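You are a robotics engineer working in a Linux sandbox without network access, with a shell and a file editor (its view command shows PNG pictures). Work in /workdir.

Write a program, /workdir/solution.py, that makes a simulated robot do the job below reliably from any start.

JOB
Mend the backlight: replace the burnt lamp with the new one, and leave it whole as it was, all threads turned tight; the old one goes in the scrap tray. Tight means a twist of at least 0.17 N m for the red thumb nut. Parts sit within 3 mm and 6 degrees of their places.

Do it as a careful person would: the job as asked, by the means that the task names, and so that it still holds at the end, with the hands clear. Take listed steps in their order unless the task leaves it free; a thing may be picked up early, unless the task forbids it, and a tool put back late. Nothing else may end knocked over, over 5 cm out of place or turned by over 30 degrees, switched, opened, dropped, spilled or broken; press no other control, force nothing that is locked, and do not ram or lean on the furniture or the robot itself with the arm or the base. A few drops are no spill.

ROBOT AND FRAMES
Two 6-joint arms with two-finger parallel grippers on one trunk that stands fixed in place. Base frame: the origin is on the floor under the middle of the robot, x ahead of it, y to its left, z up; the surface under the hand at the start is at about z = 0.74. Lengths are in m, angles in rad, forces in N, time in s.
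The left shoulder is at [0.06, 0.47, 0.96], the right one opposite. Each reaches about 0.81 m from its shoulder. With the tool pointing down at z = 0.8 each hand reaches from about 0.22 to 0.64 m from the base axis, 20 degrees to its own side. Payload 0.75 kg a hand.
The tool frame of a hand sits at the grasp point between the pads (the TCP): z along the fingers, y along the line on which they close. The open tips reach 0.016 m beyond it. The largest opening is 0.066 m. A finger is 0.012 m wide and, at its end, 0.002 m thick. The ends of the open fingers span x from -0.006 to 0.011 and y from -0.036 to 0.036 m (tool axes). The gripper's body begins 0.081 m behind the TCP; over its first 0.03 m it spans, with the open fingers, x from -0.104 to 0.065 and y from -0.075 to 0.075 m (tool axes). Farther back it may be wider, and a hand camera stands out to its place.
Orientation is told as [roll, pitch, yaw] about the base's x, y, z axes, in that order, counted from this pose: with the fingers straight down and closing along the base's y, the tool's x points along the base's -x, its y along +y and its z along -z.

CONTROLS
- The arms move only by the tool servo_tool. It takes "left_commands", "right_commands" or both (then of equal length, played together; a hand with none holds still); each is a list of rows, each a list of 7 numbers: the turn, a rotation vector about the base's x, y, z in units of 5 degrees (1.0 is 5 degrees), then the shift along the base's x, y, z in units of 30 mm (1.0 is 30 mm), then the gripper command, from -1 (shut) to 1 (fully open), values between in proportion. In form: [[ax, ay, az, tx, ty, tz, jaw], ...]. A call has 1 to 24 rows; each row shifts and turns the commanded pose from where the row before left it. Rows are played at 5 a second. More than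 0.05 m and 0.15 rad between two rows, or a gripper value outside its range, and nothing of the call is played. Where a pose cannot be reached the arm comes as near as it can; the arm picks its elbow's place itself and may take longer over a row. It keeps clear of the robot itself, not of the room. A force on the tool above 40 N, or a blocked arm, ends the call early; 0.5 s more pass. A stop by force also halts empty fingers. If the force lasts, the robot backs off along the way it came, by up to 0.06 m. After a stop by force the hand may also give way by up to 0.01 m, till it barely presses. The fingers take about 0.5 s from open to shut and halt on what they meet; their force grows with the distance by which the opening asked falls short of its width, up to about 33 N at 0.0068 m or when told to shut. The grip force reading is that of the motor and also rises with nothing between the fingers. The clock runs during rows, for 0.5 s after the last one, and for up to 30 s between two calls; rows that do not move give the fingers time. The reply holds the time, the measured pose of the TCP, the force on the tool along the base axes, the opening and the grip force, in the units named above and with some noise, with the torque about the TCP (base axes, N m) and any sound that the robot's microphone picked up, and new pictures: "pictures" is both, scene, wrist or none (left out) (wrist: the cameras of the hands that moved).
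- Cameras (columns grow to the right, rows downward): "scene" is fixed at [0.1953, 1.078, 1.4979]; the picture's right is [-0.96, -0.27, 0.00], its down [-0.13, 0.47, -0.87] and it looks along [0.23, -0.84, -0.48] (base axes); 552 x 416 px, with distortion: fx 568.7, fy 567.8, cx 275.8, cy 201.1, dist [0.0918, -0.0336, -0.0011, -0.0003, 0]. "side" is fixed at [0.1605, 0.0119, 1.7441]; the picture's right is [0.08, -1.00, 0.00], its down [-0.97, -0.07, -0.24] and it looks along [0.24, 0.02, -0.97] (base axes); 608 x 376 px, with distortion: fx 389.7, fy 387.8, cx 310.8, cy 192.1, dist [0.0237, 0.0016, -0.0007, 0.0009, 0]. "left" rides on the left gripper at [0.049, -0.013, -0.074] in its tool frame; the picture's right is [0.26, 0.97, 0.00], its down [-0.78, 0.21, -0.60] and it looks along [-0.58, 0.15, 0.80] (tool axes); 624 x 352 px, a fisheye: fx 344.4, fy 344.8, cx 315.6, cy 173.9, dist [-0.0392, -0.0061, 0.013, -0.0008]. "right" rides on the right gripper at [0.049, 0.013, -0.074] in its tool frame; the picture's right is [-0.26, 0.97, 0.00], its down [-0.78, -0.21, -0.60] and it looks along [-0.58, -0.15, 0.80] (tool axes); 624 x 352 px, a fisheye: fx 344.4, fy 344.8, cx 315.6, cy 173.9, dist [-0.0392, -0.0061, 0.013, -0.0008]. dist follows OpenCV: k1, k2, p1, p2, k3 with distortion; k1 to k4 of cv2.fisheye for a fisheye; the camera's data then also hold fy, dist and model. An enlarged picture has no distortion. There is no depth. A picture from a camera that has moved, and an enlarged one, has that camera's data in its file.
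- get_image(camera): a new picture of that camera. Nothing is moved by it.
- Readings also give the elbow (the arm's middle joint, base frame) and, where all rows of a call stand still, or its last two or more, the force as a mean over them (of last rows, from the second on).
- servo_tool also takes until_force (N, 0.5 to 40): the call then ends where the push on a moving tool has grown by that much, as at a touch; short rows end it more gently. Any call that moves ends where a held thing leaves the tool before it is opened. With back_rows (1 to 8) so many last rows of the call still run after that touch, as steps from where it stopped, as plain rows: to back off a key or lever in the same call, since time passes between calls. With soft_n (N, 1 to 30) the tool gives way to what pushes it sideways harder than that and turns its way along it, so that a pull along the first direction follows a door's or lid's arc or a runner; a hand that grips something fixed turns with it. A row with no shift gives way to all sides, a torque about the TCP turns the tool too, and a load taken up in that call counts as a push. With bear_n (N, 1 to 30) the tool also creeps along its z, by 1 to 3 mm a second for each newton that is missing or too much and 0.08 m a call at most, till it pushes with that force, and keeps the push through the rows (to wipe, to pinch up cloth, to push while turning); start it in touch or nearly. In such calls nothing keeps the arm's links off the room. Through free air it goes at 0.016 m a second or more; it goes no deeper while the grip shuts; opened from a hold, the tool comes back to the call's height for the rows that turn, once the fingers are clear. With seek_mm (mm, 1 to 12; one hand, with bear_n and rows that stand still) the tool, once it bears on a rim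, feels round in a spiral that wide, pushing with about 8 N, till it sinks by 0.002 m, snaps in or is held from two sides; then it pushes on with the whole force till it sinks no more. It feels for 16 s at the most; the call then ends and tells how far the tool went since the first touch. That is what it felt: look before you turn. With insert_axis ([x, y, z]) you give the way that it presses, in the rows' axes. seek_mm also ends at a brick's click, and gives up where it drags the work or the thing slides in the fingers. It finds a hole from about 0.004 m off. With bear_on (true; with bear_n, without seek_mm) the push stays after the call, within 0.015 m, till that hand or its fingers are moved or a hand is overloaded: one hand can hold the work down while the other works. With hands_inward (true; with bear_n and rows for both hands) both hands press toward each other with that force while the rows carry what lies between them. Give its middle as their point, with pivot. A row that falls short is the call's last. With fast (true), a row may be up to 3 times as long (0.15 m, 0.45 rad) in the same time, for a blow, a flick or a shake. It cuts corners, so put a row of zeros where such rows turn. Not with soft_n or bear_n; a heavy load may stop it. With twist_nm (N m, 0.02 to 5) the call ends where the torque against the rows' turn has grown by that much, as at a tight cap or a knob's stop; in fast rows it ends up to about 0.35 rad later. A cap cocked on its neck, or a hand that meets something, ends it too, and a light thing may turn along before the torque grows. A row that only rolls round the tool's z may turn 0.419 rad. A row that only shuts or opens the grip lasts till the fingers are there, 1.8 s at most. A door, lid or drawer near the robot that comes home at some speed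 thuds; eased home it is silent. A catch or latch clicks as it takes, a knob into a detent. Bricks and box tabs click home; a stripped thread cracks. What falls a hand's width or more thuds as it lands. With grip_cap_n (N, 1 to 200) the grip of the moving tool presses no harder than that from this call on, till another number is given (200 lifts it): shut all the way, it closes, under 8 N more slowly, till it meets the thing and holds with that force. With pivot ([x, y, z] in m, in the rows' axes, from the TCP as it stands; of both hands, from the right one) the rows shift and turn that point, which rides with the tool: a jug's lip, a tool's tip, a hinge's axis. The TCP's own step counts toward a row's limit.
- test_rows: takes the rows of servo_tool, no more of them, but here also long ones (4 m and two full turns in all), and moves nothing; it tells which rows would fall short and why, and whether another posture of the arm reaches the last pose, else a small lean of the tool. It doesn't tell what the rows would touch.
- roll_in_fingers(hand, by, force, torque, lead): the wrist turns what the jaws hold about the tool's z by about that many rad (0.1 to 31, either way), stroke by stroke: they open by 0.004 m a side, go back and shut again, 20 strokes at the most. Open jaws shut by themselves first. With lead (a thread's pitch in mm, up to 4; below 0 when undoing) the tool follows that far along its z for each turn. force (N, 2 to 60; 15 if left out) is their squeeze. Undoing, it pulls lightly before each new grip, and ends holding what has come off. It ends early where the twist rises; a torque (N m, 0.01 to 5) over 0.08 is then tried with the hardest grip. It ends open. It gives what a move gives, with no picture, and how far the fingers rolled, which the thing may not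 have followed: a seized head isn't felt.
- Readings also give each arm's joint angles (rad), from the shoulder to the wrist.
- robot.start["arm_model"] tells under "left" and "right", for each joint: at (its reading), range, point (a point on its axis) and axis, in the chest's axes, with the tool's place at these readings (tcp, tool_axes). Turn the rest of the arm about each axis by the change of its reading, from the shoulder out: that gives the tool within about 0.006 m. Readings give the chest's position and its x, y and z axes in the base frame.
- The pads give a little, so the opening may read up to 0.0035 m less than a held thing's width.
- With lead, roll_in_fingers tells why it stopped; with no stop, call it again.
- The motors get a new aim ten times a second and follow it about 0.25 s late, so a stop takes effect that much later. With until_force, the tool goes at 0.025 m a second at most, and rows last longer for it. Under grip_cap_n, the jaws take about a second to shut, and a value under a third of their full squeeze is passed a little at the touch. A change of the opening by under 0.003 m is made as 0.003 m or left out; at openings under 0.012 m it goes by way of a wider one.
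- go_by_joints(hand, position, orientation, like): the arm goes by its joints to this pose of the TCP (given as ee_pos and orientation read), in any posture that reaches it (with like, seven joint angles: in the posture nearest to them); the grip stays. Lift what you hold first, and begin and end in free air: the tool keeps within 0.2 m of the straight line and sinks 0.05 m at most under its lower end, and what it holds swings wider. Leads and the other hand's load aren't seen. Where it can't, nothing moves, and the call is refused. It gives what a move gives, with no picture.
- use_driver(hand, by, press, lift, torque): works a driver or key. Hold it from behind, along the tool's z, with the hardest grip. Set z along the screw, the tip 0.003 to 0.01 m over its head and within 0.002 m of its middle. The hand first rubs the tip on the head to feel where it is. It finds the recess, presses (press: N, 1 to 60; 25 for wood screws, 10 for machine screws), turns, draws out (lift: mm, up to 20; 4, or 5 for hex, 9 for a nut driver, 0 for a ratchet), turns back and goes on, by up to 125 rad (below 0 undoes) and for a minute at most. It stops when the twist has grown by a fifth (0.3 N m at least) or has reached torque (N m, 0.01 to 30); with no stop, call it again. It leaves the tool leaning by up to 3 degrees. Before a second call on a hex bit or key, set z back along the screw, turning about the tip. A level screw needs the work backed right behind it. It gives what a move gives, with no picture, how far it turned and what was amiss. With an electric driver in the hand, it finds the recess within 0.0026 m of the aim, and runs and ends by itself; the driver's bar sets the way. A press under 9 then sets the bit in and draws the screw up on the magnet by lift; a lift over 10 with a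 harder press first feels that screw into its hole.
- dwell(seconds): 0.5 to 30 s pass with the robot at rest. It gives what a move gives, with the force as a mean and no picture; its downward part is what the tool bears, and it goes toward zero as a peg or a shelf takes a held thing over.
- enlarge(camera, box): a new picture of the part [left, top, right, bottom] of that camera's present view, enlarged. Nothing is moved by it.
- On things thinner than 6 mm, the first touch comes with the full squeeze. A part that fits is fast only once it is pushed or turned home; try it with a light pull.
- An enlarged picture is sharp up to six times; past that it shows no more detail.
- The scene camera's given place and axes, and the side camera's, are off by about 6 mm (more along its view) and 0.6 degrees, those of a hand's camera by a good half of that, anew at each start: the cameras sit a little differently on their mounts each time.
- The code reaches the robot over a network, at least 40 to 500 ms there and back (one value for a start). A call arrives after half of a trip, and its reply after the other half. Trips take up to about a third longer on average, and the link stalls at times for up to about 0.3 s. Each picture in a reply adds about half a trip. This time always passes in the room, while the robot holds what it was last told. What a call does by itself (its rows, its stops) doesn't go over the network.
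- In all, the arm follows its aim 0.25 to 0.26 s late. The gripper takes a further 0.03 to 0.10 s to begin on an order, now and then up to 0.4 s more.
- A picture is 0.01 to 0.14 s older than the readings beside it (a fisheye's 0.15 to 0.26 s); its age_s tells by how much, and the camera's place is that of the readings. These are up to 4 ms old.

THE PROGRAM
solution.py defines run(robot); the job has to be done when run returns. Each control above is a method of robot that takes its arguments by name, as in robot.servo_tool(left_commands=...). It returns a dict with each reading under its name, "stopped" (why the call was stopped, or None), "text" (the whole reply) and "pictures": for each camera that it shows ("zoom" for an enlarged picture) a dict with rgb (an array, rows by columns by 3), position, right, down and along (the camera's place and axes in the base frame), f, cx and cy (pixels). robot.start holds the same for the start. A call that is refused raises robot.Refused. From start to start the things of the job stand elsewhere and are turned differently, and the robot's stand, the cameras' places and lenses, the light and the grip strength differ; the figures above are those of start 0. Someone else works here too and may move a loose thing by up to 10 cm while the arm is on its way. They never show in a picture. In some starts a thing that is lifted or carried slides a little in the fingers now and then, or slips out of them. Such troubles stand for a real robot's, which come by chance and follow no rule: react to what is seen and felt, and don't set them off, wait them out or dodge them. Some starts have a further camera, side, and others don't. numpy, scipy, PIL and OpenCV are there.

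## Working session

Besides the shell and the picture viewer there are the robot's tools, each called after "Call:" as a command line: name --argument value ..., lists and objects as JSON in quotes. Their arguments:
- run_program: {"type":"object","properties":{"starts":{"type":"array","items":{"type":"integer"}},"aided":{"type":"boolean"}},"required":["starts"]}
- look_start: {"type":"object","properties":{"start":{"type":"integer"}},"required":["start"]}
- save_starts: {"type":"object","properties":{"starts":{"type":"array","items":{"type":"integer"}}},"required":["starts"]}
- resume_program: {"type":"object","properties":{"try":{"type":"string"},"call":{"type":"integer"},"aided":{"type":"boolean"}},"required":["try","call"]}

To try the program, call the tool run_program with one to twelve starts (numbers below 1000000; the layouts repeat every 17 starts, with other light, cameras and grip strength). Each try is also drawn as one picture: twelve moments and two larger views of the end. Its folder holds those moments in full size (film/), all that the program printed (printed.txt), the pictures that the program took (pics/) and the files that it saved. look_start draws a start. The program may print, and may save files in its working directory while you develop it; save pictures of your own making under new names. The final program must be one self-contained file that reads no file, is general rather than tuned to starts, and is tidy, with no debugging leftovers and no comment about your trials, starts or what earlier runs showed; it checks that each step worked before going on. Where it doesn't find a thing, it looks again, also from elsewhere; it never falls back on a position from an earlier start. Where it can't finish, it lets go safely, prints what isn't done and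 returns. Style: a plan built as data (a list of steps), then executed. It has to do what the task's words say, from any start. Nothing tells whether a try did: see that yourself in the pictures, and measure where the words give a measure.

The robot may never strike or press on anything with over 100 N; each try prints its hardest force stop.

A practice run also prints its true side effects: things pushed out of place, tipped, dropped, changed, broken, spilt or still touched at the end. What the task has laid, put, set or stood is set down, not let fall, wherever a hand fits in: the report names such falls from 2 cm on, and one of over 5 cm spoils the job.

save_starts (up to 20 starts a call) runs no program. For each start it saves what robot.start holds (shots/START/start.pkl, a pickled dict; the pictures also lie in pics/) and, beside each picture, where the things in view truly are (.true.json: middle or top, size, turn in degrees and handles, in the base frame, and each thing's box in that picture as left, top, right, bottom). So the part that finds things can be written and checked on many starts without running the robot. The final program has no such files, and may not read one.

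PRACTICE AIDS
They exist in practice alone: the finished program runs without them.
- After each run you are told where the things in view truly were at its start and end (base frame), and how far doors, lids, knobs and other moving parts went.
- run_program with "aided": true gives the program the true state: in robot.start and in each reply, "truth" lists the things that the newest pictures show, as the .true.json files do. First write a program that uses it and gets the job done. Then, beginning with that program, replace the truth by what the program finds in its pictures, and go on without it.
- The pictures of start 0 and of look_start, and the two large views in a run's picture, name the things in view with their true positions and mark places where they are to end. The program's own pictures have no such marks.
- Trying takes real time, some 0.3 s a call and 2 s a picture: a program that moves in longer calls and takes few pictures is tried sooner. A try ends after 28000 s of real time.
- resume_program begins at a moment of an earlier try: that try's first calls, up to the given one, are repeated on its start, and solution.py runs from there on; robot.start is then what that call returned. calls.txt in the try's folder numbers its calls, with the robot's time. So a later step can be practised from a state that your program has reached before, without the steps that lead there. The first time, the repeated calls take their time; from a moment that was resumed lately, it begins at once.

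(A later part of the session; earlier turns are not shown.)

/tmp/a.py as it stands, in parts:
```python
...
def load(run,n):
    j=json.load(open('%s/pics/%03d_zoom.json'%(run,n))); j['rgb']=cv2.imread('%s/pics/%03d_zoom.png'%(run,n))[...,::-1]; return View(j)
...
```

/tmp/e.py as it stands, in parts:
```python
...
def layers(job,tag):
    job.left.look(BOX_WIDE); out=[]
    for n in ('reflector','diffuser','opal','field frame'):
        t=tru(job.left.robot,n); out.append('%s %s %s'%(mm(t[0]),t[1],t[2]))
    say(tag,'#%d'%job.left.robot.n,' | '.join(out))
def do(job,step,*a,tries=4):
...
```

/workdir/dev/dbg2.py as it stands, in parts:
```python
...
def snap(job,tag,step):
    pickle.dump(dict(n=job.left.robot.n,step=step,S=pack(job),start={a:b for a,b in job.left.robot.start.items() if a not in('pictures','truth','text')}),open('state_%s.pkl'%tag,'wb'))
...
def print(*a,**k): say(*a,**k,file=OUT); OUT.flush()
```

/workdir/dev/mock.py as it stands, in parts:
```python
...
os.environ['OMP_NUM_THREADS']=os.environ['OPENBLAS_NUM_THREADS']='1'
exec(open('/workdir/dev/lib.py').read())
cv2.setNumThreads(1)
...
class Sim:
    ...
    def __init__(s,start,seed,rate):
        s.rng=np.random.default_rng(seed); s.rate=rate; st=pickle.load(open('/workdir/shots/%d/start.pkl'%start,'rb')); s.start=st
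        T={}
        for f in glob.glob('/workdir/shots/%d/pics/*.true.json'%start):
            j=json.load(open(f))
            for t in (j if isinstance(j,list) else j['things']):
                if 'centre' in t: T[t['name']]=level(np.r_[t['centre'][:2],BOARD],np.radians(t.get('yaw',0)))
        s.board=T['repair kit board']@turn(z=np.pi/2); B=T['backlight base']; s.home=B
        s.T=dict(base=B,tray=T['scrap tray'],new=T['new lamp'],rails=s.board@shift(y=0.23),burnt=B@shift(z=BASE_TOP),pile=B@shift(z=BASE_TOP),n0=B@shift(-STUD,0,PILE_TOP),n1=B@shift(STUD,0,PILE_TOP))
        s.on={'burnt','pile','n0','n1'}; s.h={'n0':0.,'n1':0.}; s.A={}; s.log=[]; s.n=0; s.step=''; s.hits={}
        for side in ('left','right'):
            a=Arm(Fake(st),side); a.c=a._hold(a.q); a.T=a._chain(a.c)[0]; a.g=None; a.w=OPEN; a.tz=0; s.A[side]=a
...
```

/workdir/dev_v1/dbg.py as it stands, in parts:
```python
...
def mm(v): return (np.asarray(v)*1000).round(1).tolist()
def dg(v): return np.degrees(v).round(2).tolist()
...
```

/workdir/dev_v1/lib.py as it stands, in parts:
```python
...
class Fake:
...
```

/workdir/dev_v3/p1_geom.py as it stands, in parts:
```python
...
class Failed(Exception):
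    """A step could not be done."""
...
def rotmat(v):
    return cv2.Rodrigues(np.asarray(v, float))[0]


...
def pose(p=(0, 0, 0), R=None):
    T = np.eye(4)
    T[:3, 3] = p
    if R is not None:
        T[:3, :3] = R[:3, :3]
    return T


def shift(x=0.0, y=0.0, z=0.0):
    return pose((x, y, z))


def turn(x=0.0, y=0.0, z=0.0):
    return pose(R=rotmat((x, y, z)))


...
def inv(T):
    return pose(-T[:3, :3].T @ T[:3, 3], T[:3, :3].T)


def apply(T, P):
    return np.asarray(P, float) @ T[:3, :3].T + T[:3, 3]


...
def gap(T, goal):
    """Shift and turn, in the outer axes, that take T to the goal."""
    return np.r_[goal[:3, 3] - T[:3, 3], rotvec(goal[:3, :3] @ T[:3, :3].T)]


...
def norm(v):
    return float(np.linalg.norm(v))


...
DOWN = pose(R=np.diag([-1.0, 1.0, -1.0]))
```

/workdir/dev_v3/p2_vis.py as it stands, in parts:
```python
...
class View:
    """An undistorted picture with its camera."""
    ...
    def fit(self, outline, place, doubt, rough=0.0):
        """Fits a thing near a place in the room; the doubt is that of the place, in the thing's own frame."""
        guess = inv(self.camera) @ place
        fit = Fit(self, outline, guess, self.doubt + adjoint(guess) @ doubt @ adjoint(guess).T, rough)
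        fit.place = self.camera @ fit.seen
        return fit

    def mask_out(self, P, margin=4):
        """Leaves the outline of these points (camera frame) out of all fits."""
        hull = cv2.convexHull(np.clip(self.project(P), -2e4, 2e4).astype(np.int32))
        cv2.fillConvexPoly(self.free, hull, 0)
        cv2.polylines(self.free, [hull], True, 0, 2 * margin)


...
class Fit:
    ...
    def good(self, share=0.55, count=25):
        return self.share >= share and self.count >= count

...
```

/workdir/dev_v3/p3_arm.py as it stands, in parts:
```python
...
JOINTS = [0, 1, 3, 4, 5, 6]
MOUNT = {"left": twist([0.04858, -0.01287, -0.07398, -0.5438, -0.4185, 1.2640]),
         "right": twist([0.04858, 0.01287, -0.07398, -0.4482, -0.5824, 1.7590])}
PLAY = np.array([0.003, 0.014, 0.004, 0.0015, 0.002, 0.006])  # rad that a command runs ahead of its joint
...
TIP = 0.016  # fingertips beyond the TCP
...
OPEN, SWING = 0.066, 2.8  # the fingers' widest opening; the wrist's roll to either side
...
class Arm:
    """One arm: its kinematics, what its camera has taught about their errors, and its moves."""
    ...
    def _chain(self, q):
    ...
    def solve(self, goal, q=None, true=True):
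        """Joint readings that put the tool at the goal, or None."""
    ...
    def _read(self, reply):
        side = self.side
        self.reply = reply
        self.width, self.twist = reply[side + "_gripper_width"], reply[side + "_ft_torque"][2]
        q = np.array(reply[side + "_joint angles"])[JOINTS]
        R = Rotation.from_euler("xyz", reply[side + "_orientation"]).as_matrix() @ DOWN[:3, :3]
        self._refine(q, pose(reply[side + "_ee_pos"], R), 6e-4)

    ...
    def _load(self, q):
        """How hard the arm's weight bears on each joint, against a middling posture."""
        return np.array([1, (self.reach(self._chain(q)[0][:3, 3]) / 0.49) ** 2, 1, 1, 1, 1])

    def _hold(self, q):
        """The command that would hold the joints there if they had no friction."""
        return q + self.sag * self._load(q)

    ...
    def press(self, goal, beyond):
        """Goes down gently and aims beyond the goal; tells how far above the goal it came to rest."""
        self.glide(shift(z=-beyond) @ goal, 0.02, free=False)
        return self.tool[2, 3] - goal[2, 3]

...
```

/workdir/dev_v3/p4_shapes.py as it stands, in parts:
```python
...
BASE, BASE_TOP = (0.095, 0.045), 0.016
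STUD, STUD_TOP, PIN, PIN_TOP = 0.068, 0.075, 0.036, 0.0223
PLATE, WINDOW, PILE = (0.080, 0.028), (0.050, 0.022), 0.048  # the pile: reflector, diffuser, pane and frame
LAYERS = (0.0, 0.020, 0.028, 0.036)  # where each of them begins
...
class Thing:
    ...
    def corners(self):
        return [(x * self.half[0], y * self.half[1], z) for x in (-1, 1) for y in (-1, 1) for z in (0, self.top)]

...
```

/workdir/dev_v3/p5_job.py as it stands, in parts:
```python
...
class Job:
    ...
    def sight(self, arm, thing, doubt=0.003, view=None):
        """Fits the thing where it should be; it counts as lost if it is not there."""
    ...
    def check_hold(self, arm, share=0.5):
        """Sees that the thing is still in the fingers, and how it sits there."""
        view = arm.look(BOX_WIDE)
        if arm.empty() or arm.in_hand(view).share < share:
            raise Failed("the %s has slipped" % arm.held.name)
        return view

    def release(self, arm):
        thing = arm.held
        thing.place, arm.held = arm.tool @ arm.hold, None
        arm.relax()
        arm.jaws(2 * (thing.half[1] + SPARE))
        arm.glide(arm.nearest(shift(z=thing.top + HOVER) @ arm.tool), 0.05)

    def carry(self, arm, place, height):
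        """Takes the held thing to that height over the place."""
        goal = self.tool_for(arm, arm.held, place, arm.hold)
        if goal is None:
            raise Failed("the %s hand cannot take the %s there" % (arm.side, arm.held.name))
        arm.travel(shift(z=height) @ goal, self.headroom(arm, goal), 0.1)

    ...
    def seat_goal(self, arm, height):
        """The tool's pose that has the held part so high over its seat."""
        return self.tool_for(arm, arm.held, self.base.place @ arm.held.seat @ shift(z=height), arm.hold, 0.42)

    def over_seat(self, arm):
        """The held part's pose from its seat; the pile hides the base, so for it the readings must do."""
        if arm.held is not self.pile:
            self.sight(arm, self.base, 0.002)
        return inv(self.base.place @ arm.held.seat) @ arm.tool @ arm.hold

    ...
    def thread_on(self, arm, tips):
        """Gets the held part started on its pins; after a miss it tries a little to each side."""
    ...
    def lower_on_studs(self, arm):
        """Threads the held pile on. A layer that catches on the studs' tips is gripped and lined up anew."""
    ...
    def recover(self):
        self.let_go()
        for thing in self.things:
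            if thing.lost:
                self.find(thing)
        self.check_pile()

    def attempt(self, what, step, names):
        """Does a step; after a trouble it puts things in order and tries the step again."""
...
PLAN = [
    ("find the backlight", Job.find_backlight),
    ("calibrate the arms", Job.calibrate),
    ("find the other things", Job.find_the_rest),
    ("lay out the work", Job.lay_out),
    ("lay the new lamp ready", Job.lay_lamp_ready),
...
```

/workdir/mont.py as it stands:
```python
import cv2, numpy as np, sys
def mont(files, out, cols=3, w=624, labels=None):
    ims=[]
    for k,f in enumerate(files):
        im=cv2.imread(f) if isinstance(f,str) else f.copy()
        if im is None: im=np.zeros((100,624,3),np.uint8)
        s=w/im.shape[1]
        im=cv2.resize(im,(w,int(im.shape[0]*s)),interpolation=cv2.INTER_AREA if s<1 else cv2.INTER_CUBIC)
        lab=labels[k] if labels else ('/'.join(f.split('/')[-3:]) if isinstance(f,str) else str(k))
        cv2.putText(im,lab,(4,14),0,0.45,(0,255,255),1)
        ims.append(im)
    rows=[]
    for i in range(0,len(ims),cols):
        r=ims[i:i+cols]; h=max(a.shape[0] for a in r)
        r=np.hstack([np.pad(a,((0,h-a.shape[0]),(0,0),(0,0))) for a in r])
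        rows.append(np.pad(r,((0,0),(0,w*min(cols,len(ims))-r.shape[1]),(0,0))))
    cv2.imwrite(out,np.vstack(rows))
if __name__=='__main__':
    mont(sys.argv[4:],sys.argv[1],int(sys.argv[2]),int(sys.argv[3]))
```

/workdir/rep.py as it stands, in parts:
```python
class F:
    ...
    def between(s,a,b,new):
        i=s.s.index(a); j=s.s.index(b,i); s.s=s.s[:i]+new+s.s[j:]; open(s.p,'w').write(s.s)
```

View /tmp/m.png

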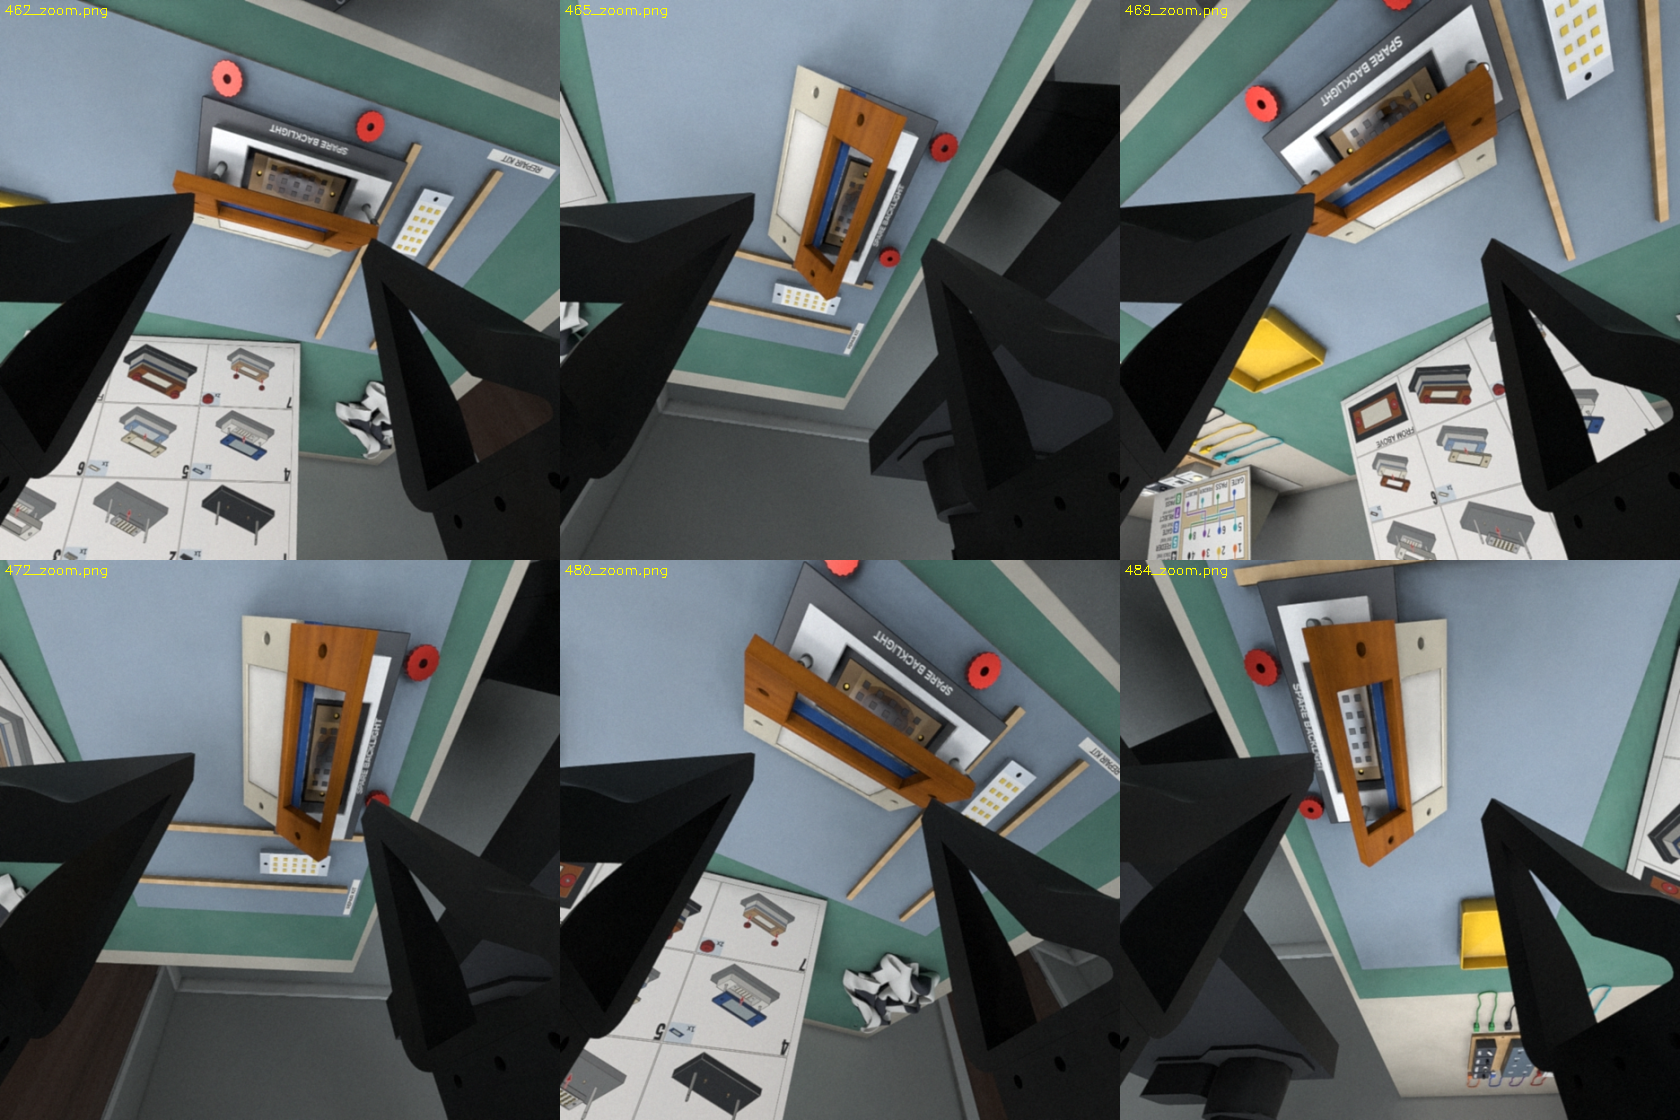

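```bash
cd /workdir; for r in runs/04[05-7]_*/log.txt; do echo -n "$r: "; grep "over seat" $r | grep -o "hold \[.*, 2[0-9]\.[0-9]\]" | head -1 | tr '\n' ' '; grep "in hand pile" $r | awk '{print $7,$8,$9,$10,$11,$12,$13}' | head -4 | tr '\n' '|'; echo; done; cat dev/dbg2.py; cat runs/054_start42/calls.txt | sed -n 1,3p; python3 - <<'E'
import json
for n in (392,397):
    print(json.load(open('/workdir/runs/054_start42/pics/%d_zoom.json'%n)).keys())
E
```

```text
runs/040_start11/log.txt: hold [3.4, -0.6, 22.0] 
runs/040_start13/log.txt: hold [3.2, -1.2, 21.0] 
runs/040_start15/log.txt: 
runs/040_start5/log.txt: hold [1.5, 0.1, 20.6] [0.5, 0.4, 1.4] [-0.02, 0.15, 0.4] 0.89|
runs/040_start7/log.txt: hold [2.6, 0.3, 22.1] 
runs/040_start8/log.txt: hold [3.6, -0.4, 21.6] 
runs/045_start15/log.txt: hold [1.7, -0.2, 25.6] [0.5, -0.2, -4.1] [0.29, -0.14, -0.04] 0.91|
runs/045_start22/log.txt: hold [3.6, -0.0, 20.6] 
runs/045_start24/log.txt: hold [2.3, 1.0, 21.5] 
runs/045_start25/log.txt: hold [2.9, -0.8, 20.8] 
runs/045_start26/log.txt: hold [4.2, -0.6, 22.4] 
runs/045_start28/log.txt: [0.0, 0.0, 0.0] [0.0, 0.0, 0.0] 0.28|[0.0, 0.0, 0.0] [0.0, 0.0, 0.0] 0.3|[0.0, 0.0, 0.0] [0.0, 0.0, 0.0] 0.24|[0.0, 0.0, 0.0] [0.0, 0.0, 0.0] 0.29|
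runs/045_start29/log.txt: hold [3.4, -0.1, 22.4] 
runs/045_start30/log.txt: hold [3.2, 0.0, 20.2] 
runs/046_start25/log.txt: hold [3.0, 0.0, 22.2] [0.2, -0.1, -32.9] [-0.13, 0.01, 0.17] 1.0|[-0.0, -0.0, -0.0] [-0.11, 0.01, 0.02] 0.98|[0.3, -0.1, 0.4] [0.16, -0.19, 0.15] 0.92|[-0.0, 0.0, -0.0] [0.1, 0.06, -0.01] 0.87|
runs/047_start28/log.txt: hold [2.1, 0.6, 21.5] 
runs/047_start31/log.txt: hold [5.1, 0.0, 20.0] 
runs/047_start32/log.txt: hold [3.9, 0.0, 20.3] 
runs/047_start33/log.txt: hold [3.9, -0.5, 20.5] [-0.4, 0.0, 2.5] [0.2, 0.02, -0.12] 0.87|[-0.6, -0.4, 2.2] [-0.22, 0.14, 0.04] 0.96|

# ---- development harness
import traceback,base64,sys
STATE=None; STOP_AT=None; VERBOSE=1; TRIES=3
FITS=[]
_Fit_init=Fit.__init__
def _fi(s,view,outline,*a,**k):
    _Fit_init(s,view,outline,*a,**k); FITS.append(s); del FITS[:-6]
Fit.__init__=_fi
def P(T): return '(%.1f %.1f %.1f|%.1f t%.1f)'%(*(T[:3,3]*1000),np.degrees(yaw_of(T)),np.degrees(tilt_of(T)))
_sight=Job.sight
def _s(s,arm,thing,*a,**k):
    try: return _sight(s,arm,thing,*a,**k)
    finally:
        if VERBOSE>1 or FITS[-1].share<0.8: print('   #%d sight'%arm.robot.n,arm.side[0],thing.name,P(thing.place),round(FITS[-1].share,2),FITS[-1].count)
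        if FITS[-1].share<0.8: draw(FITS[-1],'low_%d'%arm.robot.n)
Job.sight=_s
_ih=Arm.in_hand
def _i(s,view):
    h=s.hold; f=_ih(s,view)
    if VERBOSE>1 or f.share<0.7 or norm(untwist(inv(h)@s.hold)[:3])>0.0015: print('   #%d in hand'%s.robot.n,s.held.name,mm(untwist(inv(h)@s.hold)[:3]),dg(untwist(inv(h)@s.hold)[3:]),round(f.share,2),f.count,'w',s.width)
    if f.share<0.7: draw(f,'hand_%d'%s.robot.n)
    return f
Arm.in_hand=_i
_look=Arm.look
def _l(s,*a,**k):
    v=_look(s,*a,**k); LOG.append(dict(name='pics/%03d_zoom'%s.robot.n,n=s.robot.n,side=s.side,f=v.f,c=v.centre,camera=v.camera,doubt=v.doubt,seat=s.seat,width=s.width,hold=s.hold,held=s.held and s.held.name)); return v
Arm.look=_l
_nh=Job.nut_height
def _n(s,*a):
    global VERBOSE
    V=VERBOSE; VERBOSE=min(V,1)
    try: h=_nh(s,*a)
    finally: VERBOSE=V
    if V: print('h%.1f'%(h*1000),end=' ')
    return h
Job.nut_height=_n
_pr=Arm.press
def _p(s,goal,beyond):
    m=gap(s.tool,goal); r=_pr(s,goal,beyond)
    if VERBOSE>1 or VERBOSE and abs(r)>0.0025: print('   #%d press'%s.robot.n,s.held.name,'from',mm(m[:3]),'to',mm(gap(s.tool,goal)[:3]),dg(gap(s.tool,goal)[3:]),'F',s.reply[s.side+'_ft_force'])
    return r
Arm.press=_p
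def pack(job):
    names={id(t):k for k,t in job.__dict__.items() if isinstance(t,(Thing,Arm)) and k!='active'}
    def conv(v):
        if id(v) in names: return ('@obj',names[id(v)])
        if callable(v): return ('@fn',v.__name__)
        if isinstance(v,dict) and 'pictures' in v: return {x:y for x,y in v.items() if x not in('pictures','truth')}
        return v
    S={k:{a:conv(b) for a,b in t.__dict__.items() if a!='robot'} for k,t in job.__dict__.items() if isinstance(t,(Thing,Arm)) and k!='active'}
    S['job']={a:conv(b) for a,b in job.__dict__.items() if a not in S and a!='things'}
    return S
def unpack(job,S):
    def conv(v):
        if isinstance(v,tuple) and len(v)==2 and isinstance(v[0],str): return getattr(job,v[1]) if v[0]=='@obj' else globals()[v[1]]
        return v
    for k,d in S.items():
        o=job if k=='job' else getattr(job,k)
        for a,b in d.items():
            if isinstance(o,Thing) and a in ('grip','spins','rough','blocks','share','slides'): continue
            setattr(o,a,conv(b))
    job.dress_base(job.pile.mounted); job.reserved=[(a,b,c+BOARD*(c<0.5)) for a,b,c in job.reserved]
def truth(robot,*names):
    for c in robot.calls[::-1]:
        if c[2].get('truth'): return [(t['name'][:9],t['centre'],t.get('yaw'),t.get('tilt')) for t in c[2]['truth'] if 'centre' in t and any(n in t['name'] for n in names)]
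def snap(job,tag,step):
    pickle.dump(dict(n=job.left.robot.n,step=step,S=pack(job),start={a:b for a,b in job.left.robot.start.items() if a not in('pictures','truth','text')}),open('state_%s.pkl'%tag,'wb'))
def run(robot):
    first=0
    if STATE:
        D=pickle.loads(base64.b64decode(STATE)); robot=Spy(robot,D['n']); robot.start=D['start']
        job=Job(robot); unpack(job,D['S']); first=D['step']
    else: robot=Spy(robot); job=Job(robot)
    try:
        if 'experiment' in globals(): return experiment(job)
        for number,(what,step,*names) in list(enumerate(PLAN))[first:STOP_AT]:
            snap(job,number,number); print('== %d #%d %s'%(number,robot.n,what))
            for k in range(TRIES):
                try:
                    if k: job.recover()
                    step(job,*(getattr(job,n) for n in names)); break
                except Exception as e:
                    print('  !! #%d'%robot.n,repr(e)[:300],'at',[(f.name,f.lineno) for f in traceback.extract_tb(sys.exc_info()[2])][1:])
                    say('!! step',number,'#%d'%robot.n,str(e)[:110])
                    if FITS: draw(FITS[-1],'fail_%d'%robot.n)
            else: say('GAVE UP'); job.let_go(); return
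            if step is Job.lay_out: print('   home',P(job.home),'work',P(job.work),'shelf',P(job.shelf),'new',P(job.new.place),'tray',P(job.tray.place),'rails',P(job.rails.place))
        snap(job,'end',number+1); say('done #%d'%robot.n)
    finally: dump(); robot.dump()
_wind=Arm.wind
def _w(s,end,tw):
    q=s.command[5]; r=_wind(s,end,tw)
    if VERBOSE: print('wind %.1f>%.2f %s tz%.2f lag%.3f'%(q,s.command[5],r,s.twist,s.q[5]-s.command[5]))
    return r
Arm.wind=_w
_os=Job.over_seat
def _os2(s,arm):
    r=_os(s,arm)
    if VERBOSE: print('   #%d over seat'%arm.robot.n,mm(r[:3,3]),'hold',mm(arm.hold[:3,3]))
    return r
Job.over_seat=_os2
import builtins
OUT=open('log.txt','w'); say=builtins.print
def print(*a,**k): say(*a,**k,file=OUT); OUT.flush()
1 1.8 s go_by_joints
2 3.4 s go_by_joints
3 4.8 s servo_tool
dict_keys(['position', 'right', 'down', 'along', 'f', 'cx', 'cy', 'age_s'])
dict_keys(['position', 'right', 'down', 'along', 'f', 'cx', 'cy', 'age_s'])
```

```bash
cd /workdir; cat dev/dbg.py; python3 - <<'E'
exec(open('/workdir/rep.py').read())
f=F('p3_arm.py')
f("""        if fit.good(0.6):
            self.hold = self.seat @ fit.seen
        view.mask_out(apply(inv(self.seat) @ self.hold, thing.corners()), 6)
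        return fit
""","""        if fit.good(0.6):
            self.hold = self.seat @ fit.seen
        view.mask_out(apply(inv(self.seat) @ self.hold, thing.corners()), 6)
        if thing.slides:
            self.square_hold()
        return fit

    def square_hold(self):
        \"\"\"The fingers keep the layer that they grip level and centred, however those above it lean or slide.\"\"\"
        top, roll = shift(z=self.held.top - 0.006), np.arctan(self.hold[2, 1] / self.hold[2, 2])
        if abs(roll) > 0.04:
            self.hold = self.hold @ top @ turn(x=-roll) @ inv(top) @ shift(z=-PLATE[1] * abs(roll))
        self.hold[1, 3] = np.clip(self.hold[1, 3], -0.001, 0.001)
""")
E
cat > dev/replay.py <<'E'
"""rebuilds the program's state of a clean run from its pictures: replay.py run start last_call step out"""
import sys,json,os,glob
run_,start,last,step_=os.path.abspath(sys.argv[1]),int(sys.argv[2]),int(sys.argv[3]),int(sys.argv[4])
os.makedirs('/tmp/rp',exist_ok=True); os.chdir('/tmp/rp')
exec(open('/workdir/dev/lib.py').read()); exec(open('/workdir/dev/dbg2.py').read()); VERBOSE=2
calls=[l.split() for l in open(run_+'/calls.txt')]; E=[int(c[0]) for c in calls if c[-1]=='enlarge']
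Z=sorted(glob.glob(run_+'/pics/*_zoom.json'),key=lambda f:int(os.path.basename(f).split('_')[0])); assert len(E)==len(Z)
class End(BaseException): pass
class R:
    class Refused(Exception): pass
    def __init__(s):
        s.start=pickle.load(open('/workdir/shots/%d/start.pkl'%start,'rb')); s.A={}; s.k=0; s.n=0; s.gw=0; s.calls=[]
        for side in ('left','right'):
            a=Arm(Fake(s.start),side); a.c=a._hold(a.q); a.T=a._chain(a.c)[0]; a.w=OPEN; s.A[side]=a
    def reply(s):
        r=dict(stopped=None)
        for side,a in s.A.items():
            T=a._chain(a.q)[0]
            r.update({side+'_gripper_width':a.w,side+'_ft_torque':[0,0,0.3],side+'_ft_force':[0,0,0],side+'_joint angles':np.insert(a.q,2,0).tolist(),side+'_ee_pos':T[:3,3].tolist(),side+'_orientation':Rotation.from_matrix((T@DOWN)[:3,:3]).as_euler('xyz').tolist()})
        return r
    def settle(s,a):
        want=a.c-(a._hold(a.q)-a.q); P_=PLAY*a._load(a.q); a.q=np.clip(a.q,want-P_,want+P_)
    def servo_tool(s,**k):
        (key,rows),=k.items(); a=s.A[key[:-9]]
        for r in rows:
            if any(r[:6]):
                a.T=pose(a.T[:3,3]+0.03*np.array(r[3:6]),rotmat(np.radians(5)*np.array(r[:3]))@a.T[:3,:3]); a.c=a.solve(a.T,a.c,False); s.settle(a)
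            o=(r[6]+1)/2*OPEN; a.w=s.gw if o<0.002 else o
        return s.reply()
    def go_by_joints(s,hand,position,orientation,like):
        a=s.A[hand]; a.c=np.array(like)[JOINTS]; a.T=a._chain(a.c)[0]; s.settle(a); return s.reply()
    def enlarge(s,camera,box):
        if s.k>=len(E) or E[s.k]>last: raise End
        j=json.load(open(Z[s.k])); j['rgb']=cv2.imread(Z[s.k][:-4]+'png')[...,::-1]; s.n=E[s.k]; s.k+=1
        arm=getattr(job,camera); T=View(j).camera@inv(MOUNT[camera]); m=gap(arm._chain(arm.q)[0],T)
        if norm(m[:3])>0.012 or norm(m[3:])>0.06: say('far from the record at',s.n,mm(m[:3]),dg(m[3:]))
        arm.q=arm.solve(T,arm.q,False); s.A[camera].q=arm.q.copy()
        return dict(pictures=dict(zoom=j))
robot=R(); job=Job(robot)
_sh,_pi=Job.shut,Job.pinch
def sh(s,arm,thing,grip): robot.gw=2*min(thing.half[1],PLATE[1])-0.001; _sh(s,arm,thing,grip)
def pi(s,*a): robot.gw=0.023; _pi(s,*a)
Job.shut,Job.pinch=sh,pi
Arm.land=lambda s,goal: s.press(goal,0.0)
try:
    for number,(what,step,*names) in enumerate(PLAN):
        print('==',number,'#%d'%robot.n,what); job.attempt(what,step,names)
except End: pass
robot.n=last; snap(job,'replay',step_); say('state at step',number,'picture',E[robot.k-1],'->/tmp/rp/state_replay.pkl')
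E
```

```text
import pickle
np.set_printoptions(precision=4, suppress=True, linewidth=200)
LOG=[]
def mm(v): return (np.asarray(v)*1000).round(1).tolist()
def dg(v): return np.degrees(v).round(2).tolist()
def draw(fit,name):
    im=fit.view.rgb[...,::-1].astype(np.uint8).copy(); im[fit.view.free==0,0]=90
    if hasattr(fit,'hits') and len(fit.hits)==len(fit.uv):
        for u,g in zip(fit.uv,fit.hits): cv2.circle(im,tuple(int(round(x)) for x in u),1,(0,255,0) if g else (0,0,255),-1)
    cv2.imwrite(name+'.png',im)
def keep(view,name,**k):
    cv2.imwrite(name+'.png',view.rgb[...,::-1].astype(np.uint8)); LOG.append(dict(name=name,f=view.f,c=view.centre,camera=view.camera,doubt=view.doubt,**k))
def dump(): pickle.dump(LOG,open('log.pkl','wb'))
def brief(r):
    return ' | '.join(l for l in r['text'].split('\n') if not any(l.startswith(k) for k in ('chest','left_elbow','right_elbow')) and 'joints allow' not in l and 'joint angles' not in l and not l.startswith(OTHER[0]))
OTHER=['right_']
def state(arms): return repr({a.side:(a.errors.tolist(),a.doubt.tolist(),a.opening) for a in arms})
def at(p,yaw=0,roll=0,pitch=0): return pose(p)@turn(z=np.radians(yaw))@turn(y=np.radians(pitch))@turn(x=np.radians(roll))@DOWN
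class Spy:
    def __init__(s,robot,n=0): s.r=robot; s.start=robot.start; s.Refused=robot.Refused; s.calls=[]; s.n=n
    def __getattr__(s,n):
        def f(**k):
            r=getattr(s.r,n)(**k); s.n+=1; s.calls.append((n,k,{a:b for a,b in r.items() if a!='pictures'})); return r
        return f
    def dump(s): pickle.dump(({a:b for a,b in s.start.items() if a!='pictures'},s.calls),open('calls.pkl','wb'))
    def truth(s):
        return {t['name']+str(i):t['centre']+[t['yaw'],t['tilt']] for i,t in enumerate(s.calls[-1][2].get('truth',[])) if 'centre' in t and 'tilt' in t}
def save(robot,tag,arms,**more):
    A={a.side:{k:(v if k!='reply' else {x:y for x,y in v.items() if x!='pictures'}) for k,v in a.__dict__.items() if k!='robot'} for a in arms}
    pickle.dump(dict(n=robot.n,arms=A,**more),open('state_%s.pkl'%tag,'wb')); print('saved',tag,'at call',robot.n)
def restore(robot):
    import base64
    S=pickle.loads(base64.b64decode(STATE)); robot=Spy(robot,S['n']); arms=[]
    for side in ('left','right'):
        a=Arm.__new__(Arm); a.__dict__.update(S['arms'][side]); a.robot=robot; arms.append(a)
    return robot,arms[0],arms[1],S
```

Call:
save_starts --starts '[42]'

```text
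shots/42: start.pkl, pics/000_scene.true.json, pics/000_right.true.json, pics/000_left.true.json, pics/000_side.true.json
```

```bash
cd /workdir; time python3 dev/replay.py runs/054_start42 42 355 8; tail -22 /tmp/rp/log.txt; grep -v "^   #\|^==" /tmp/rp/log.txt | cut -c1-150 | head
```

```text
state at step 8 picture 347 ->/tmp/rp/state_replay.pkl
   #106 sight l new lamp (338.4 -40.1 747.0|0.4 t0.2) 0.93 225
   #113 in hand new lamp [0.3, 0.0, -1.4] [-0.26, -0.68, 0.04] 0.96 215 w 0.033
   #118 in hand new lamp [-0.0, -0.0, 0.0] [-0.18, 0.24, 0.02] 0.89 200 w 0.033
   #118 press new lamp from [-1.2, -0.6, -15.2] to [-0.1, 0.0, -0.1] [0.01, 0.02, 0.0] F [0, 0, 0]
   #124 sight l new lamp (379.4 253.9 748.1|0.4 t0.1) 1.0 242
== 5 #124 draw the backlight within easy reach
   #128 sight l backlight (467.8 23.8 748.2|-90.7 t0.1) 1.0 293
   #132 sight l backlight (467.6 23.7 747.8|-90.7 t0.1) 1.0 259
   #150 sight l backlight (377.8 98.8 748.6|-90.5 t0.2) 1.0 310
== 6 #160 take off the near thumb nut
h0.3 h0.1 h0.9 h1.8 h2.6 h3.5 h4.5 h5.3 h5.9 h5.8    #242 in hand thumb nut [0.1, 0.0, -0.0] [-0.0, -0.0, -0.0] 1.0 40 w 0.023
   #247 in hand thumb nut [-3.6, -0.6, -0.0] [0.0, -0.0, 0.0] 1.0 36 w 0.023
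   #247 press thumb nut from [-2.8, 2.7, -15.4] to [-0.0, 0.1, -0.1] [0.02, 0.01, 0.0] F [0, 0, 0]
   #253 sight l thumb nut (301.2 158.0 748.1|150.0 t0.0) 1.0 69
== 7 #253 take off the far thumb nut
h0.4 h0.1 h0.9 h1.8 h2.7 h3.6 h4.5 h5.4 h5.7 h5.7    #328 in hand thumb nut [0.6, -0.0, 0.0] [-0.0, 0.0, -0.0] 1.0 41 w 0.023
   #333 in hand thumb nut [0.2, 0.1, 0.0] [-0.0, 0.0, 0.0] 1.0 41 w 0.023
   #333 press thumb nut from [1.5, 0.6, -13.7] to [-0.1, 0.1, -0.4] [0.04, 0.02, 0.0] F [0, 0, 0]
   #339 sight l thumb nut (300.7 32.9 748.1|150.0 t0.0) 1.0 70
== 8 #339 lift the frames off the studs
   #343 sight l backlight (376.5 99.3 748.0|-91.2 t0.1) 1.0 291
   #347 sight l backlight (376.6 99.6 747.8|-91.2 t0.0) 1.0 270
h0.3 h0.1 h0.9 h1.8 h2.6 h3.5 h4.5 h5.3 h5.9 h5.8    #242 in hand thumb nut [0.1, 0.0, -0.0] [-0.0, -0.0, -0.0] 1.0 40 w 0.023
h0.4 h0.1 h0.9 h1.8 h2.7 h3.6 h4.5 h5.4 h5.7 h5.7    #328 in hand thumb nut [0.6, -0.0, 0.0] [-0.0, 0.0, -0.0] 1.0 41 w 0.023
real	0m13.476s
user	0m13.448s
sys	0m0.540s
```

```bash
cd /workdir; python3 - <<'E'
exec(open('/workdir/rep.py').read())
f=F('p5_job.py')
f.between("    def lower_on_studs(self, arm):","        arm.press(self.seat_goal(arm, 0.0), 0.003)\n        self.release(arm)\n        self.sight(arm, pile, 0.002)",'''    def lower_on_studs(self, arm):
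        """Threads the held pile on. Layers that catch on the studs' tips are gripped and lined up anew."""
        pile = self.pile
        self.carry(arm, self.base.place @ pile.seat, STUD_TOP - BASE_TOP + 0.016)
        for _ in range(6):
            if all(self.pass_tips(arm, foot) for foot in LAYERS):
                break
            self.grip_higher(arm)
        else:
            raise Failed("the frames catch on the studs")
''')
f('''    def grip_higher(self, arm):''','''    def pass_tips(self, arm, foot):
        """Takes the layer that begins at this height in the pile past the studs' tips; tells whether it went."""
        fingertips, tips = arm.hold[2, 3] - TIP, STUD_TOP - BASE_TOP - foot
        if foot > fingertips + 0.004:  # it only rides on the gripped one
            arm.press(self.seat_goal(arm, tips - 0.007), 0.0)
            self.check_hold(arm, 0.0)
            return self.over_seat(arm)[2, 3] < tips - 0.003
        if not any(foot < other < fingertips - 0.001 for other in LAYERS):
            self.thread_on(arm, tips)
        return True

    def grip_higher(self, arm):''')
F('p4_shapes.py')("LAYERS = (0.0, 0.020, 0.028, 0.036)  # where each of them begins","LAYERS = (0.0, 0.020, 0.028, 0.036, PILE)  # where each of them begins, and the top")
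E
grep -n "def lower_on_studs" -A48 dev/p5_job.py
cat > dev/e28.py <<'E'
def experiment(job):
    arm=job.left; now=arm.robot.r.start; arm._read(now); job.right._read(now); arm.command=arm._hold(arm.q); arm.adrift=True; arm.still=False
    say(now['left_ft_force'],now['left_gripper_width'],now['left_gripper_force'])
    layers(job,'wedged')
    try: job.recover(); layers(job,'put back')
    except Failed as e: layers(job,'failed %s'%e)
    do(job,Job.take_off_pile,tries=2); layers(job,'off')
E
cp /tmp/rp/state_replay.pkl runs/054_start42/state_355.pkl; cat dev/drop.py dev/pilex.py dev/e28.py > /tmp/e.py; ./build.sh "VERBOSE=2" runs/054_start42/state_355.pkl /tmp/e.py; python3 dev/mock.py 0 2 0
```

```text
544:    def lower_on_studs(self, arm):
545-        """Threads the held pile on. Layers that catch on the studs' tips are gripped and lined up anew."""
546-        pile = self.pile
547-        self.carry(arm, self.base.place @ pile.seat, STUD_TOP - BASE_TOP + 0.016)
548-        for _ in range(6):
549-            if all(self.pass_tips(arm, foot) for foot in LAYERS):
550-                break
551-            self.grip_higher(arm)
552-        else:
553-            raise Failed("the frames catch on the studs")
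554-        arm.press(self.seat_goal(arm, 0.0), 0.003)
555-        self.release(arm)
556-        self.sight(arm, pile, 0.002)
557-        if not self.pile_is_on():
558-            raise Failed("the frames do not sit on the studs")
559-        self.sight(arm, self.base)
560-
561-    def pass_tips(self, arm, foot):
562-        """Takes the layer that begins at this height in the pile past the studs' tips; tells whether it went."""
563-        fingertips, tips = arm.hold[2, 3] - TIP, STUD_TOP - BASE_TOP - foot
564-        if foot > fingertips + 0.004:  # it only rides on the gripped one
565-            arm.press(self.seat_goal(arm, tips - 0.007), 0.0)
566-            self.check_hold(arm, 0.0)
567-            return self.over_seat(arm)[2, 3] < tips - 0.003
568-        if not any(foot < other < fingertips - 0.001 for other in LAYERS):
569-            self.thread_on(arm, tips)
570-        return True
571-
572-    def grip_higher(self, arm):
573-        """Lets the layers that are on the studs slide down, and takes those that rest on the tips."""
574-        place, goal = arm.tool @ arm.hold, arm.tool
575-        goal[2, 3] = self.base.place[2, 3] + STUD_TOP + TIP + 0.002
576-        arm.relax()
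577-        arm.jaws(2 * PLATE[1] + 0.003)
578-        arm.glide(goal, 0.03)
579-        arm.jaws(0.0)
580-        arm.hold = inv(arm.tool) @ place
581-        arm.glide(shift(z=0.006) @ arm.tool, 0.03)
582-
583-    def gauge_nut(self, arm):
584-        """While the held nut rests on its stud's tip, the picture tells how deep it sits in the fingers."""
585-        view, seat = self.sight(arm, self.base, 0.002), self.base.place @ arm.held.seat
586-        rest = inv(seat) @ arm.tool @ arm.hold
587-        rest[2, 3], view.doubt = STUD_TOP - PILE_TOP, spread(1e-5, 1e-5, 1e-5, 1e-5)
588-        fit = arm.held.fit(view, seat @ rest, 0.003, 1e-5)
589-        if fit.good(0.6):
590-            arm.hold = pose((inv(arm.tool) @ fit.place)[:3, 3], arm.hold)
591-
592-    def put_on_nut(self, nut):
resume at call 355
== 0 OK 728
== 1 OK 707
```

Call:
resume_program --try "054_start42" --call 355 --aided true

```text
start 42: the program ran to its end; ended at 678 s after 6 calls; force stops 2, the hardest at 40 N; side effects: lb base was pushed out of place; lb diffuser is still touched; picture: runs/056_start42/film.png
truly, at the start (base frame, m): new lamp middle [0.326, -0.227, 0.753], turned 42.0 degrees; white reflector middle [0.475, 0.04, 0.774], turned -90.0 degrees; blue diffuser frame middle [0.475, 0.04, 0.788], turned -90.0 degrees; opal pane middle [0.475, 0.04, 0.796], turned -90.0 degrees; wooden field frame middle [0.475, 0.04, 0.806], turned -90.0 degrees; red thumb nut middle [0.475, 0.108, 0.819], turned -90.0 degrees; red thumb nut middle [0.475, -0.028, 0.819], turned -90.0 degrees; scrap tray top [0.52, -0.195, 0.752], turned 90.0 degrees; scrap tray middle [0.52, -0.195, 0.76], turned -90.0 degrees; repair kit board middle [0.45, 0.04, 0.748],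 turned -90.0 degrees; backlight base middle [0.475, 0.04, 0.786], turned -90.0 degrees
truly, at the end (base frame, m): new lamp middle [0.386, 0.27, 0.753], turned 1.0 degrees; white reflector middle [0.367, 0.125, 0.774], turned -91.0 degrees; blue diffuser frame middle [0.367, 0.125, 0.815], turned -91.0 degrees; opal pane middle [0.368, 0.125, 0.824], turned -92.0 degrees; wooden field frame middle [0.368, 0.124, 0.834], turned -93.0 degrees; red thumb nut middle [0.308, 0.174, 0.755], turned -59.0 degrees; red thumb nut middle [0.307, 0.049, 0.755], turned -49.0 degrees; burnt lamp middle [0.368, 0.125, 0.769], turned -91.0 degrees; scrap tray top [0.52, -0.195, 0.752], turned 90.0 degrees; backlight base middle [0.367, 0.125, 0.786], turned -91.0 degrees; repair kit board middle [0.45, 0.04, 0.748], turned -90.0 degrees; scrap tray middle [0.52, -0.195, 0.76], turned -90.0 degrees; backlight leaflet middle [0.755, 0.02, 0.873], turned -78.0 degrees
[0.1, -0.5, -3.6] 0.0546 33.0
wedged #357 [374.0, 126.0, 774.0] -89.0 0 | [374.0, 125.0, 804.0] -89.0 10 | [374.0, 125.0, 812.0] -89.0 10 | [374.0, 125.0, 823.0] -89.0 9
failed the left hand was stopped: stopped in row 5 (left hand): the force on the tool passed its limit at 40 N (the readings are from after the stop); the commanded pose is now the measured one #360 [367.0, 125.0, 774.0] -91.0 0 | [367.0, 125.0, 815.0] -91.0 10 | [367.0, 125.0, 824.0] -91.0 10 | [367.0, 124.0, 834.0] -92.0 10
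off #361 [367.0, 125.0, 774.0] -91.0 0 | [367.0, 125.0, 815.0] -91.0 10 | [368.0, 125.0, 824.0] -92.0 10 | [368.0, 124.0, 834.0] -92.0 10
```

```bash
cd /workdir; cat runs/056_start42/log.txt; python3 - <<'E'
import pickle,numpy as np
S,C=pickle.load(open('runs/056_start42/calls.pkl','rb'))
for i,c in enumerate(C):
    r=c[2]; print(356+i,c[0],len(c[1].get('left_commands',[])),r.get('t'),r.get('left_ee_pos'),r.get('left_orientation'),r.get('left_ft_force'),r.get('left_ft_torque'),r.get('left_gripper_width'),r.get('stopped'))
    if r.get('stopped'): print(r['text'][:900]); print(np.round(c[1]['left_commands'],2))
E
ls runs/056_start42/pics runs/056_start42/film
```

```text
== #360 take_off_pile
356 servo_tool 1 671.7 [0.3706, 0.1189, 0.8115] [-0.068, 0.009, -1.547] [0.3, 0.6, -4.0] [-0.01, 0.26, 0.04] 0.0546 None
357 enlarge 0 None None None None None None None
358 servo_tool 7 674.6 [0.3635, 0.1179, 0.8231] [-0.098, 0.033, -1.574] [5.6, -4.3, 1.4] [0.05, 0.05, -0.07] 0.0546 stopped in row 5 (left hand): the force on the tool passed its limit at 40 N (the readings are from after the stop); the commanded pose is now the measured one
t: 674.6
left_ee_pos: [0.3635, 0.1179, 0.8231]
left_orientation: [-0.098, 0.033, -1.574]
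left_ft_force: [5.6, -4.3, 1.4]
left_ft_torque: [0.05, 0.05, -0.07]
left_gripper_width: 0.0546
left_gripper_force: 32.9
left_joint angles: [0.838, 0.618, 0.0, 1.471, 0.054, 1.145, -0.761]
left_elbow: [0.2089, 0.3051, 1.1701]
right_ee_pos: [0.3188, -0.2884, 1.0605]
right_orientation: [-0.005, -0.005, 0.023]
right_ft_force: [1.0, 0.0, -0.7]
right_ft_torque: [0.02, -0.01, -0.03]
right_gripper_width: 0.0479
right_gripper_force: 0.1
right_joint angles: [0.616, -0.143, 0.0, 1.731, -0.005, 1.553, 0.592]
right_elbow: [0.073, -0.4612, 1.265]
left joints allow a turn about the tool's z of: [2.269, -3.665]
chest position: [-0.0001, -0.0, 0.96]
chest axes: [[1.0, 0.0, 0.0], [0.0, 1.0, 0.0], [0.0, 0.0, 1.0]]
stops so far: 2, the hardest at 40 N
stopped in row 5 (left hand): the force on the tool passed its limit 
[[-0.14 -0.12 -0.01  0.04 -0.05  0.57 -1.  ]
 [-0.01  0.01 -0.02 -0.02  0.01  0.41 -1.  ]
 [-0.01  0.01 -0.02 -0.02  0.01  0.5  -1.  ]
 [-0.01  0.01 -0.02 -0.02  0.01  0.54 -1.  ]
 [-0.01  0.01 -0.02 -0.02  0.01  0.5  -1.  ]
 [-0.01  0.   -0.02 -0.02  0.01  0.41 -1.  ]
 [-0.    0.   -0.02 -0.01  0.01  0.34 -1.  ]]
359 servo_tool 1 675.9 [0.3634, 0.118, 0.8227] [-0.098, 0.033, -1.576] [1.8, -1.1, 1.9] [0.02, -0.02, -0.08] 0.0546 None
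360 enlarge 0 None None None None None None None
361 enlarge 0 None None None None None None None
runs/056_start42/film:
00_0s.png
01_26s.png
02_60s.png
03_84s.png
04_124s.png
05_157s.png
06_220s.png
07_276s.png
08_380s.png
09_472s.png
10_621s.png
11_678s.png

runs/056_start42/pics:
408_zoom.json
408_zoom.png
411_zoom.json
411_zoom.png
412_zoom.json
412_zoom.png
```

```bash
cd /workdir; python3 - <<'E'
import pickle,numpy as np,glob
for run in sorted(glob.glob('runs/04[057]_*')):
    try: C=pickle.load(open(run+'/calls.pkl','rb'))[1]
    except Exception: continue
    out=[]
    for i in range(1,len(C)-1):
        k=C[i][1]; 
        for side in('left','right'):
            R=k.get(side+'_commands'); Pv=C[i-1][1].get(side+'_commands')
            if R and Pv and R[0][6]==-1 and Pv[0][6]==-1 and not np.any(np.array(Pv)[:,:6]) and len(Pv)==3 and np.array(R)[:,5].sum()>0.3:
                out.append('%s%d:%.0f/F%.0f'%(side[0],C[i][2][side+'_gripper_width']*1000,(C[i][2][side+'_ee_pos'][2]-C[i-1][2][side+'_ee_pos'][2])*1000,C[i][2][side+'_ft_force'][2]))
    print(run[5:],' '.join(out))
E
python3 mont.py /tmp/m.png 2 600 runs/056_start42/pics/408_zoom.png runs/056_start42/pics/411_zoom.png
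```

```text
040_start11 r33:12/F-6 r33:13/F-5 l33:16/F-6 l23:13/F-6 l22:15/F-5 l54:65/F-7 l33:12/F-6 r33:16/F-6 l33:13/F-5 l54:12/F-8 l23:12/F-6 l22:13/F-6 l22:12/F-6
040_start13 r33:13/F-7 l33:14/F-6 l23:14/F-5 l22:15/F-4 l55:65/F-7 l33:15/F-6 r33:14/F-6 l33:13/F-5 l55:12/F-7 l22:12/F-6 l22:14/F-4 l55:0/F-11
040_start15 r33:11/F-7 l33:13/F-6 l23:13/F-5 l23:15/F-5 l55:65/F-7 l33:13/F-6
040_start5 r33:12/F-6 l33:17/F-5 l22:12/F-5 l23:16/F-5 l55:66/F-6 l33:13/F-6 r33:14/F-6 l33:13/F-6 l55:11/F-6 l22:13/F-5 l23:17/F-5 l55:1/F-0 l55:-0/F-6
040_start7 r33:12/F-6 l33:16/F-6 l22:12/F-5 l23:15/F-4 l55:65/F-7 l33:14/F-6 r33:15/F-6 l33:11/F-6 l55:11/F-8 l22:12/F-6 l23:16/F-6 l55:1/F-1
040_start8 r33:12/F-6 l33:16/F-6 l22:11/F-6 l23:16/F-4 l55:65/F-7 l33:12/F-5 r33:15/F-6 l33:12/F-6 l55:11/F-8 l22:13/F-5 l23:13/F-6 l55:1/F1
045_start15 r33:12/F-6 l33:17/F-5 l23:13/F-5 l23:15/F-5 l55:65/F-8 l33:12/F-6 r33:14/F-6 l33:11/F-6 l55:11/F-6 l23:12/F-7 l23:14/F-5
045_start22 r33:11/F-6 l33:15/F-6 l22:13/F-5 l23:16/F-5 l55:66/F-7 l33:14/F-5 r33:13/F-6 l33:12/F-6 l55:11/F-8 l22:13/F-6 l23:15/F-6
045_start24 r33:11/F-7 l33:17/F-5 l22:12/F-5 l23:15/F-5 l55:65/F-7 l33:13/F-6 r33:13/F-6 l33:11/F-7 l55:11/F-8 l22:13/F-6 l23:18/F-5 l55:1/F-0 l55:0/F-8
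045_start25 r33:12/F-7 l33:17/F-5 l22:11/F-5 l23:15/F-4 l55:66/F-7 l33:13/F-6 r33:14/F-6 l33:12/F-6 l55:12/F-7 l22:14/F-5 l23:14/F-6 l55:0/F-4 l55:1/F-12
045_start26 l33:12/F-6 l22:12/F-5 l23:16/F-5 l55:65/F-8 l33:14/F-6 r33:15/F-6 l33:10/F-7 l55:10/F-8 l22:11/F-6 l23:12/F-6 l55:1/F-3
045_start28 r33:12/F-7 l33:16/F-6 l23:13/F-6 l23:19/F-2 l55:65/F-7 l33:14/F-6 r33:21/F-6 l33:11/F-7 l55:10/F-8
045_start29 r33:11/F-7 l33:16/F-6 l22:14/F-5 l23:16/F-5 l54:66/F-8 l33:13/F-7 r33:14/F-5 l33:11/F-7 l54:11/F-7 l22:13/F-6 l23:14/F-5
045_start30 l33:21/F-5 l23:12/F-6 l23:15/F-5 l55:65/F-7 l33:13/F-6 r33:15/F-6 l33:12/F-6 l55:9/F-7 l22:12/F-5 l23:13/F-6 l55:1/F-16
047_start28 r33:14/F-7 l33:14/F-6 l22:13/F-6 l23:17/F-5 l55:71/F-7 l33:15/F-6 r33:15/F-6 l33:12/F-6 l55:83/F-7 l22:13/F-6 l23:13/F-5 l55:0/F-8
047_start31 r33:11/F-6 l33:15/F-6 l23:11/F-6 l23:16/F-5 l55:70/F-7 l33:12/F-5 r33:14/F-7 l33:10/F-7 l55:79/F-7 l23:11/F-6 l23:14/F-6 l55:1/F0
047_start32 r33:12/F-6 l33:14/F-6 l23:13/F-5 l23:15/F-4 l55:71/F-7 l33:13/F-6 r33:14/F-6 l33:12/F-7 l55:82/F-7 l23:13/F-6 l23:12/F-6 l55:0/F-11
047_start33 l33:17/F-5 l22:13/F-5 l23:15/F-5 l55:72/F-7 l33:13/F-6 r33:14/F-5 l33:13/F-6 l55:80/F-7 l22:13/F-5 l23:17/F-5 l55:1/F2 l55:0/F-13
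```

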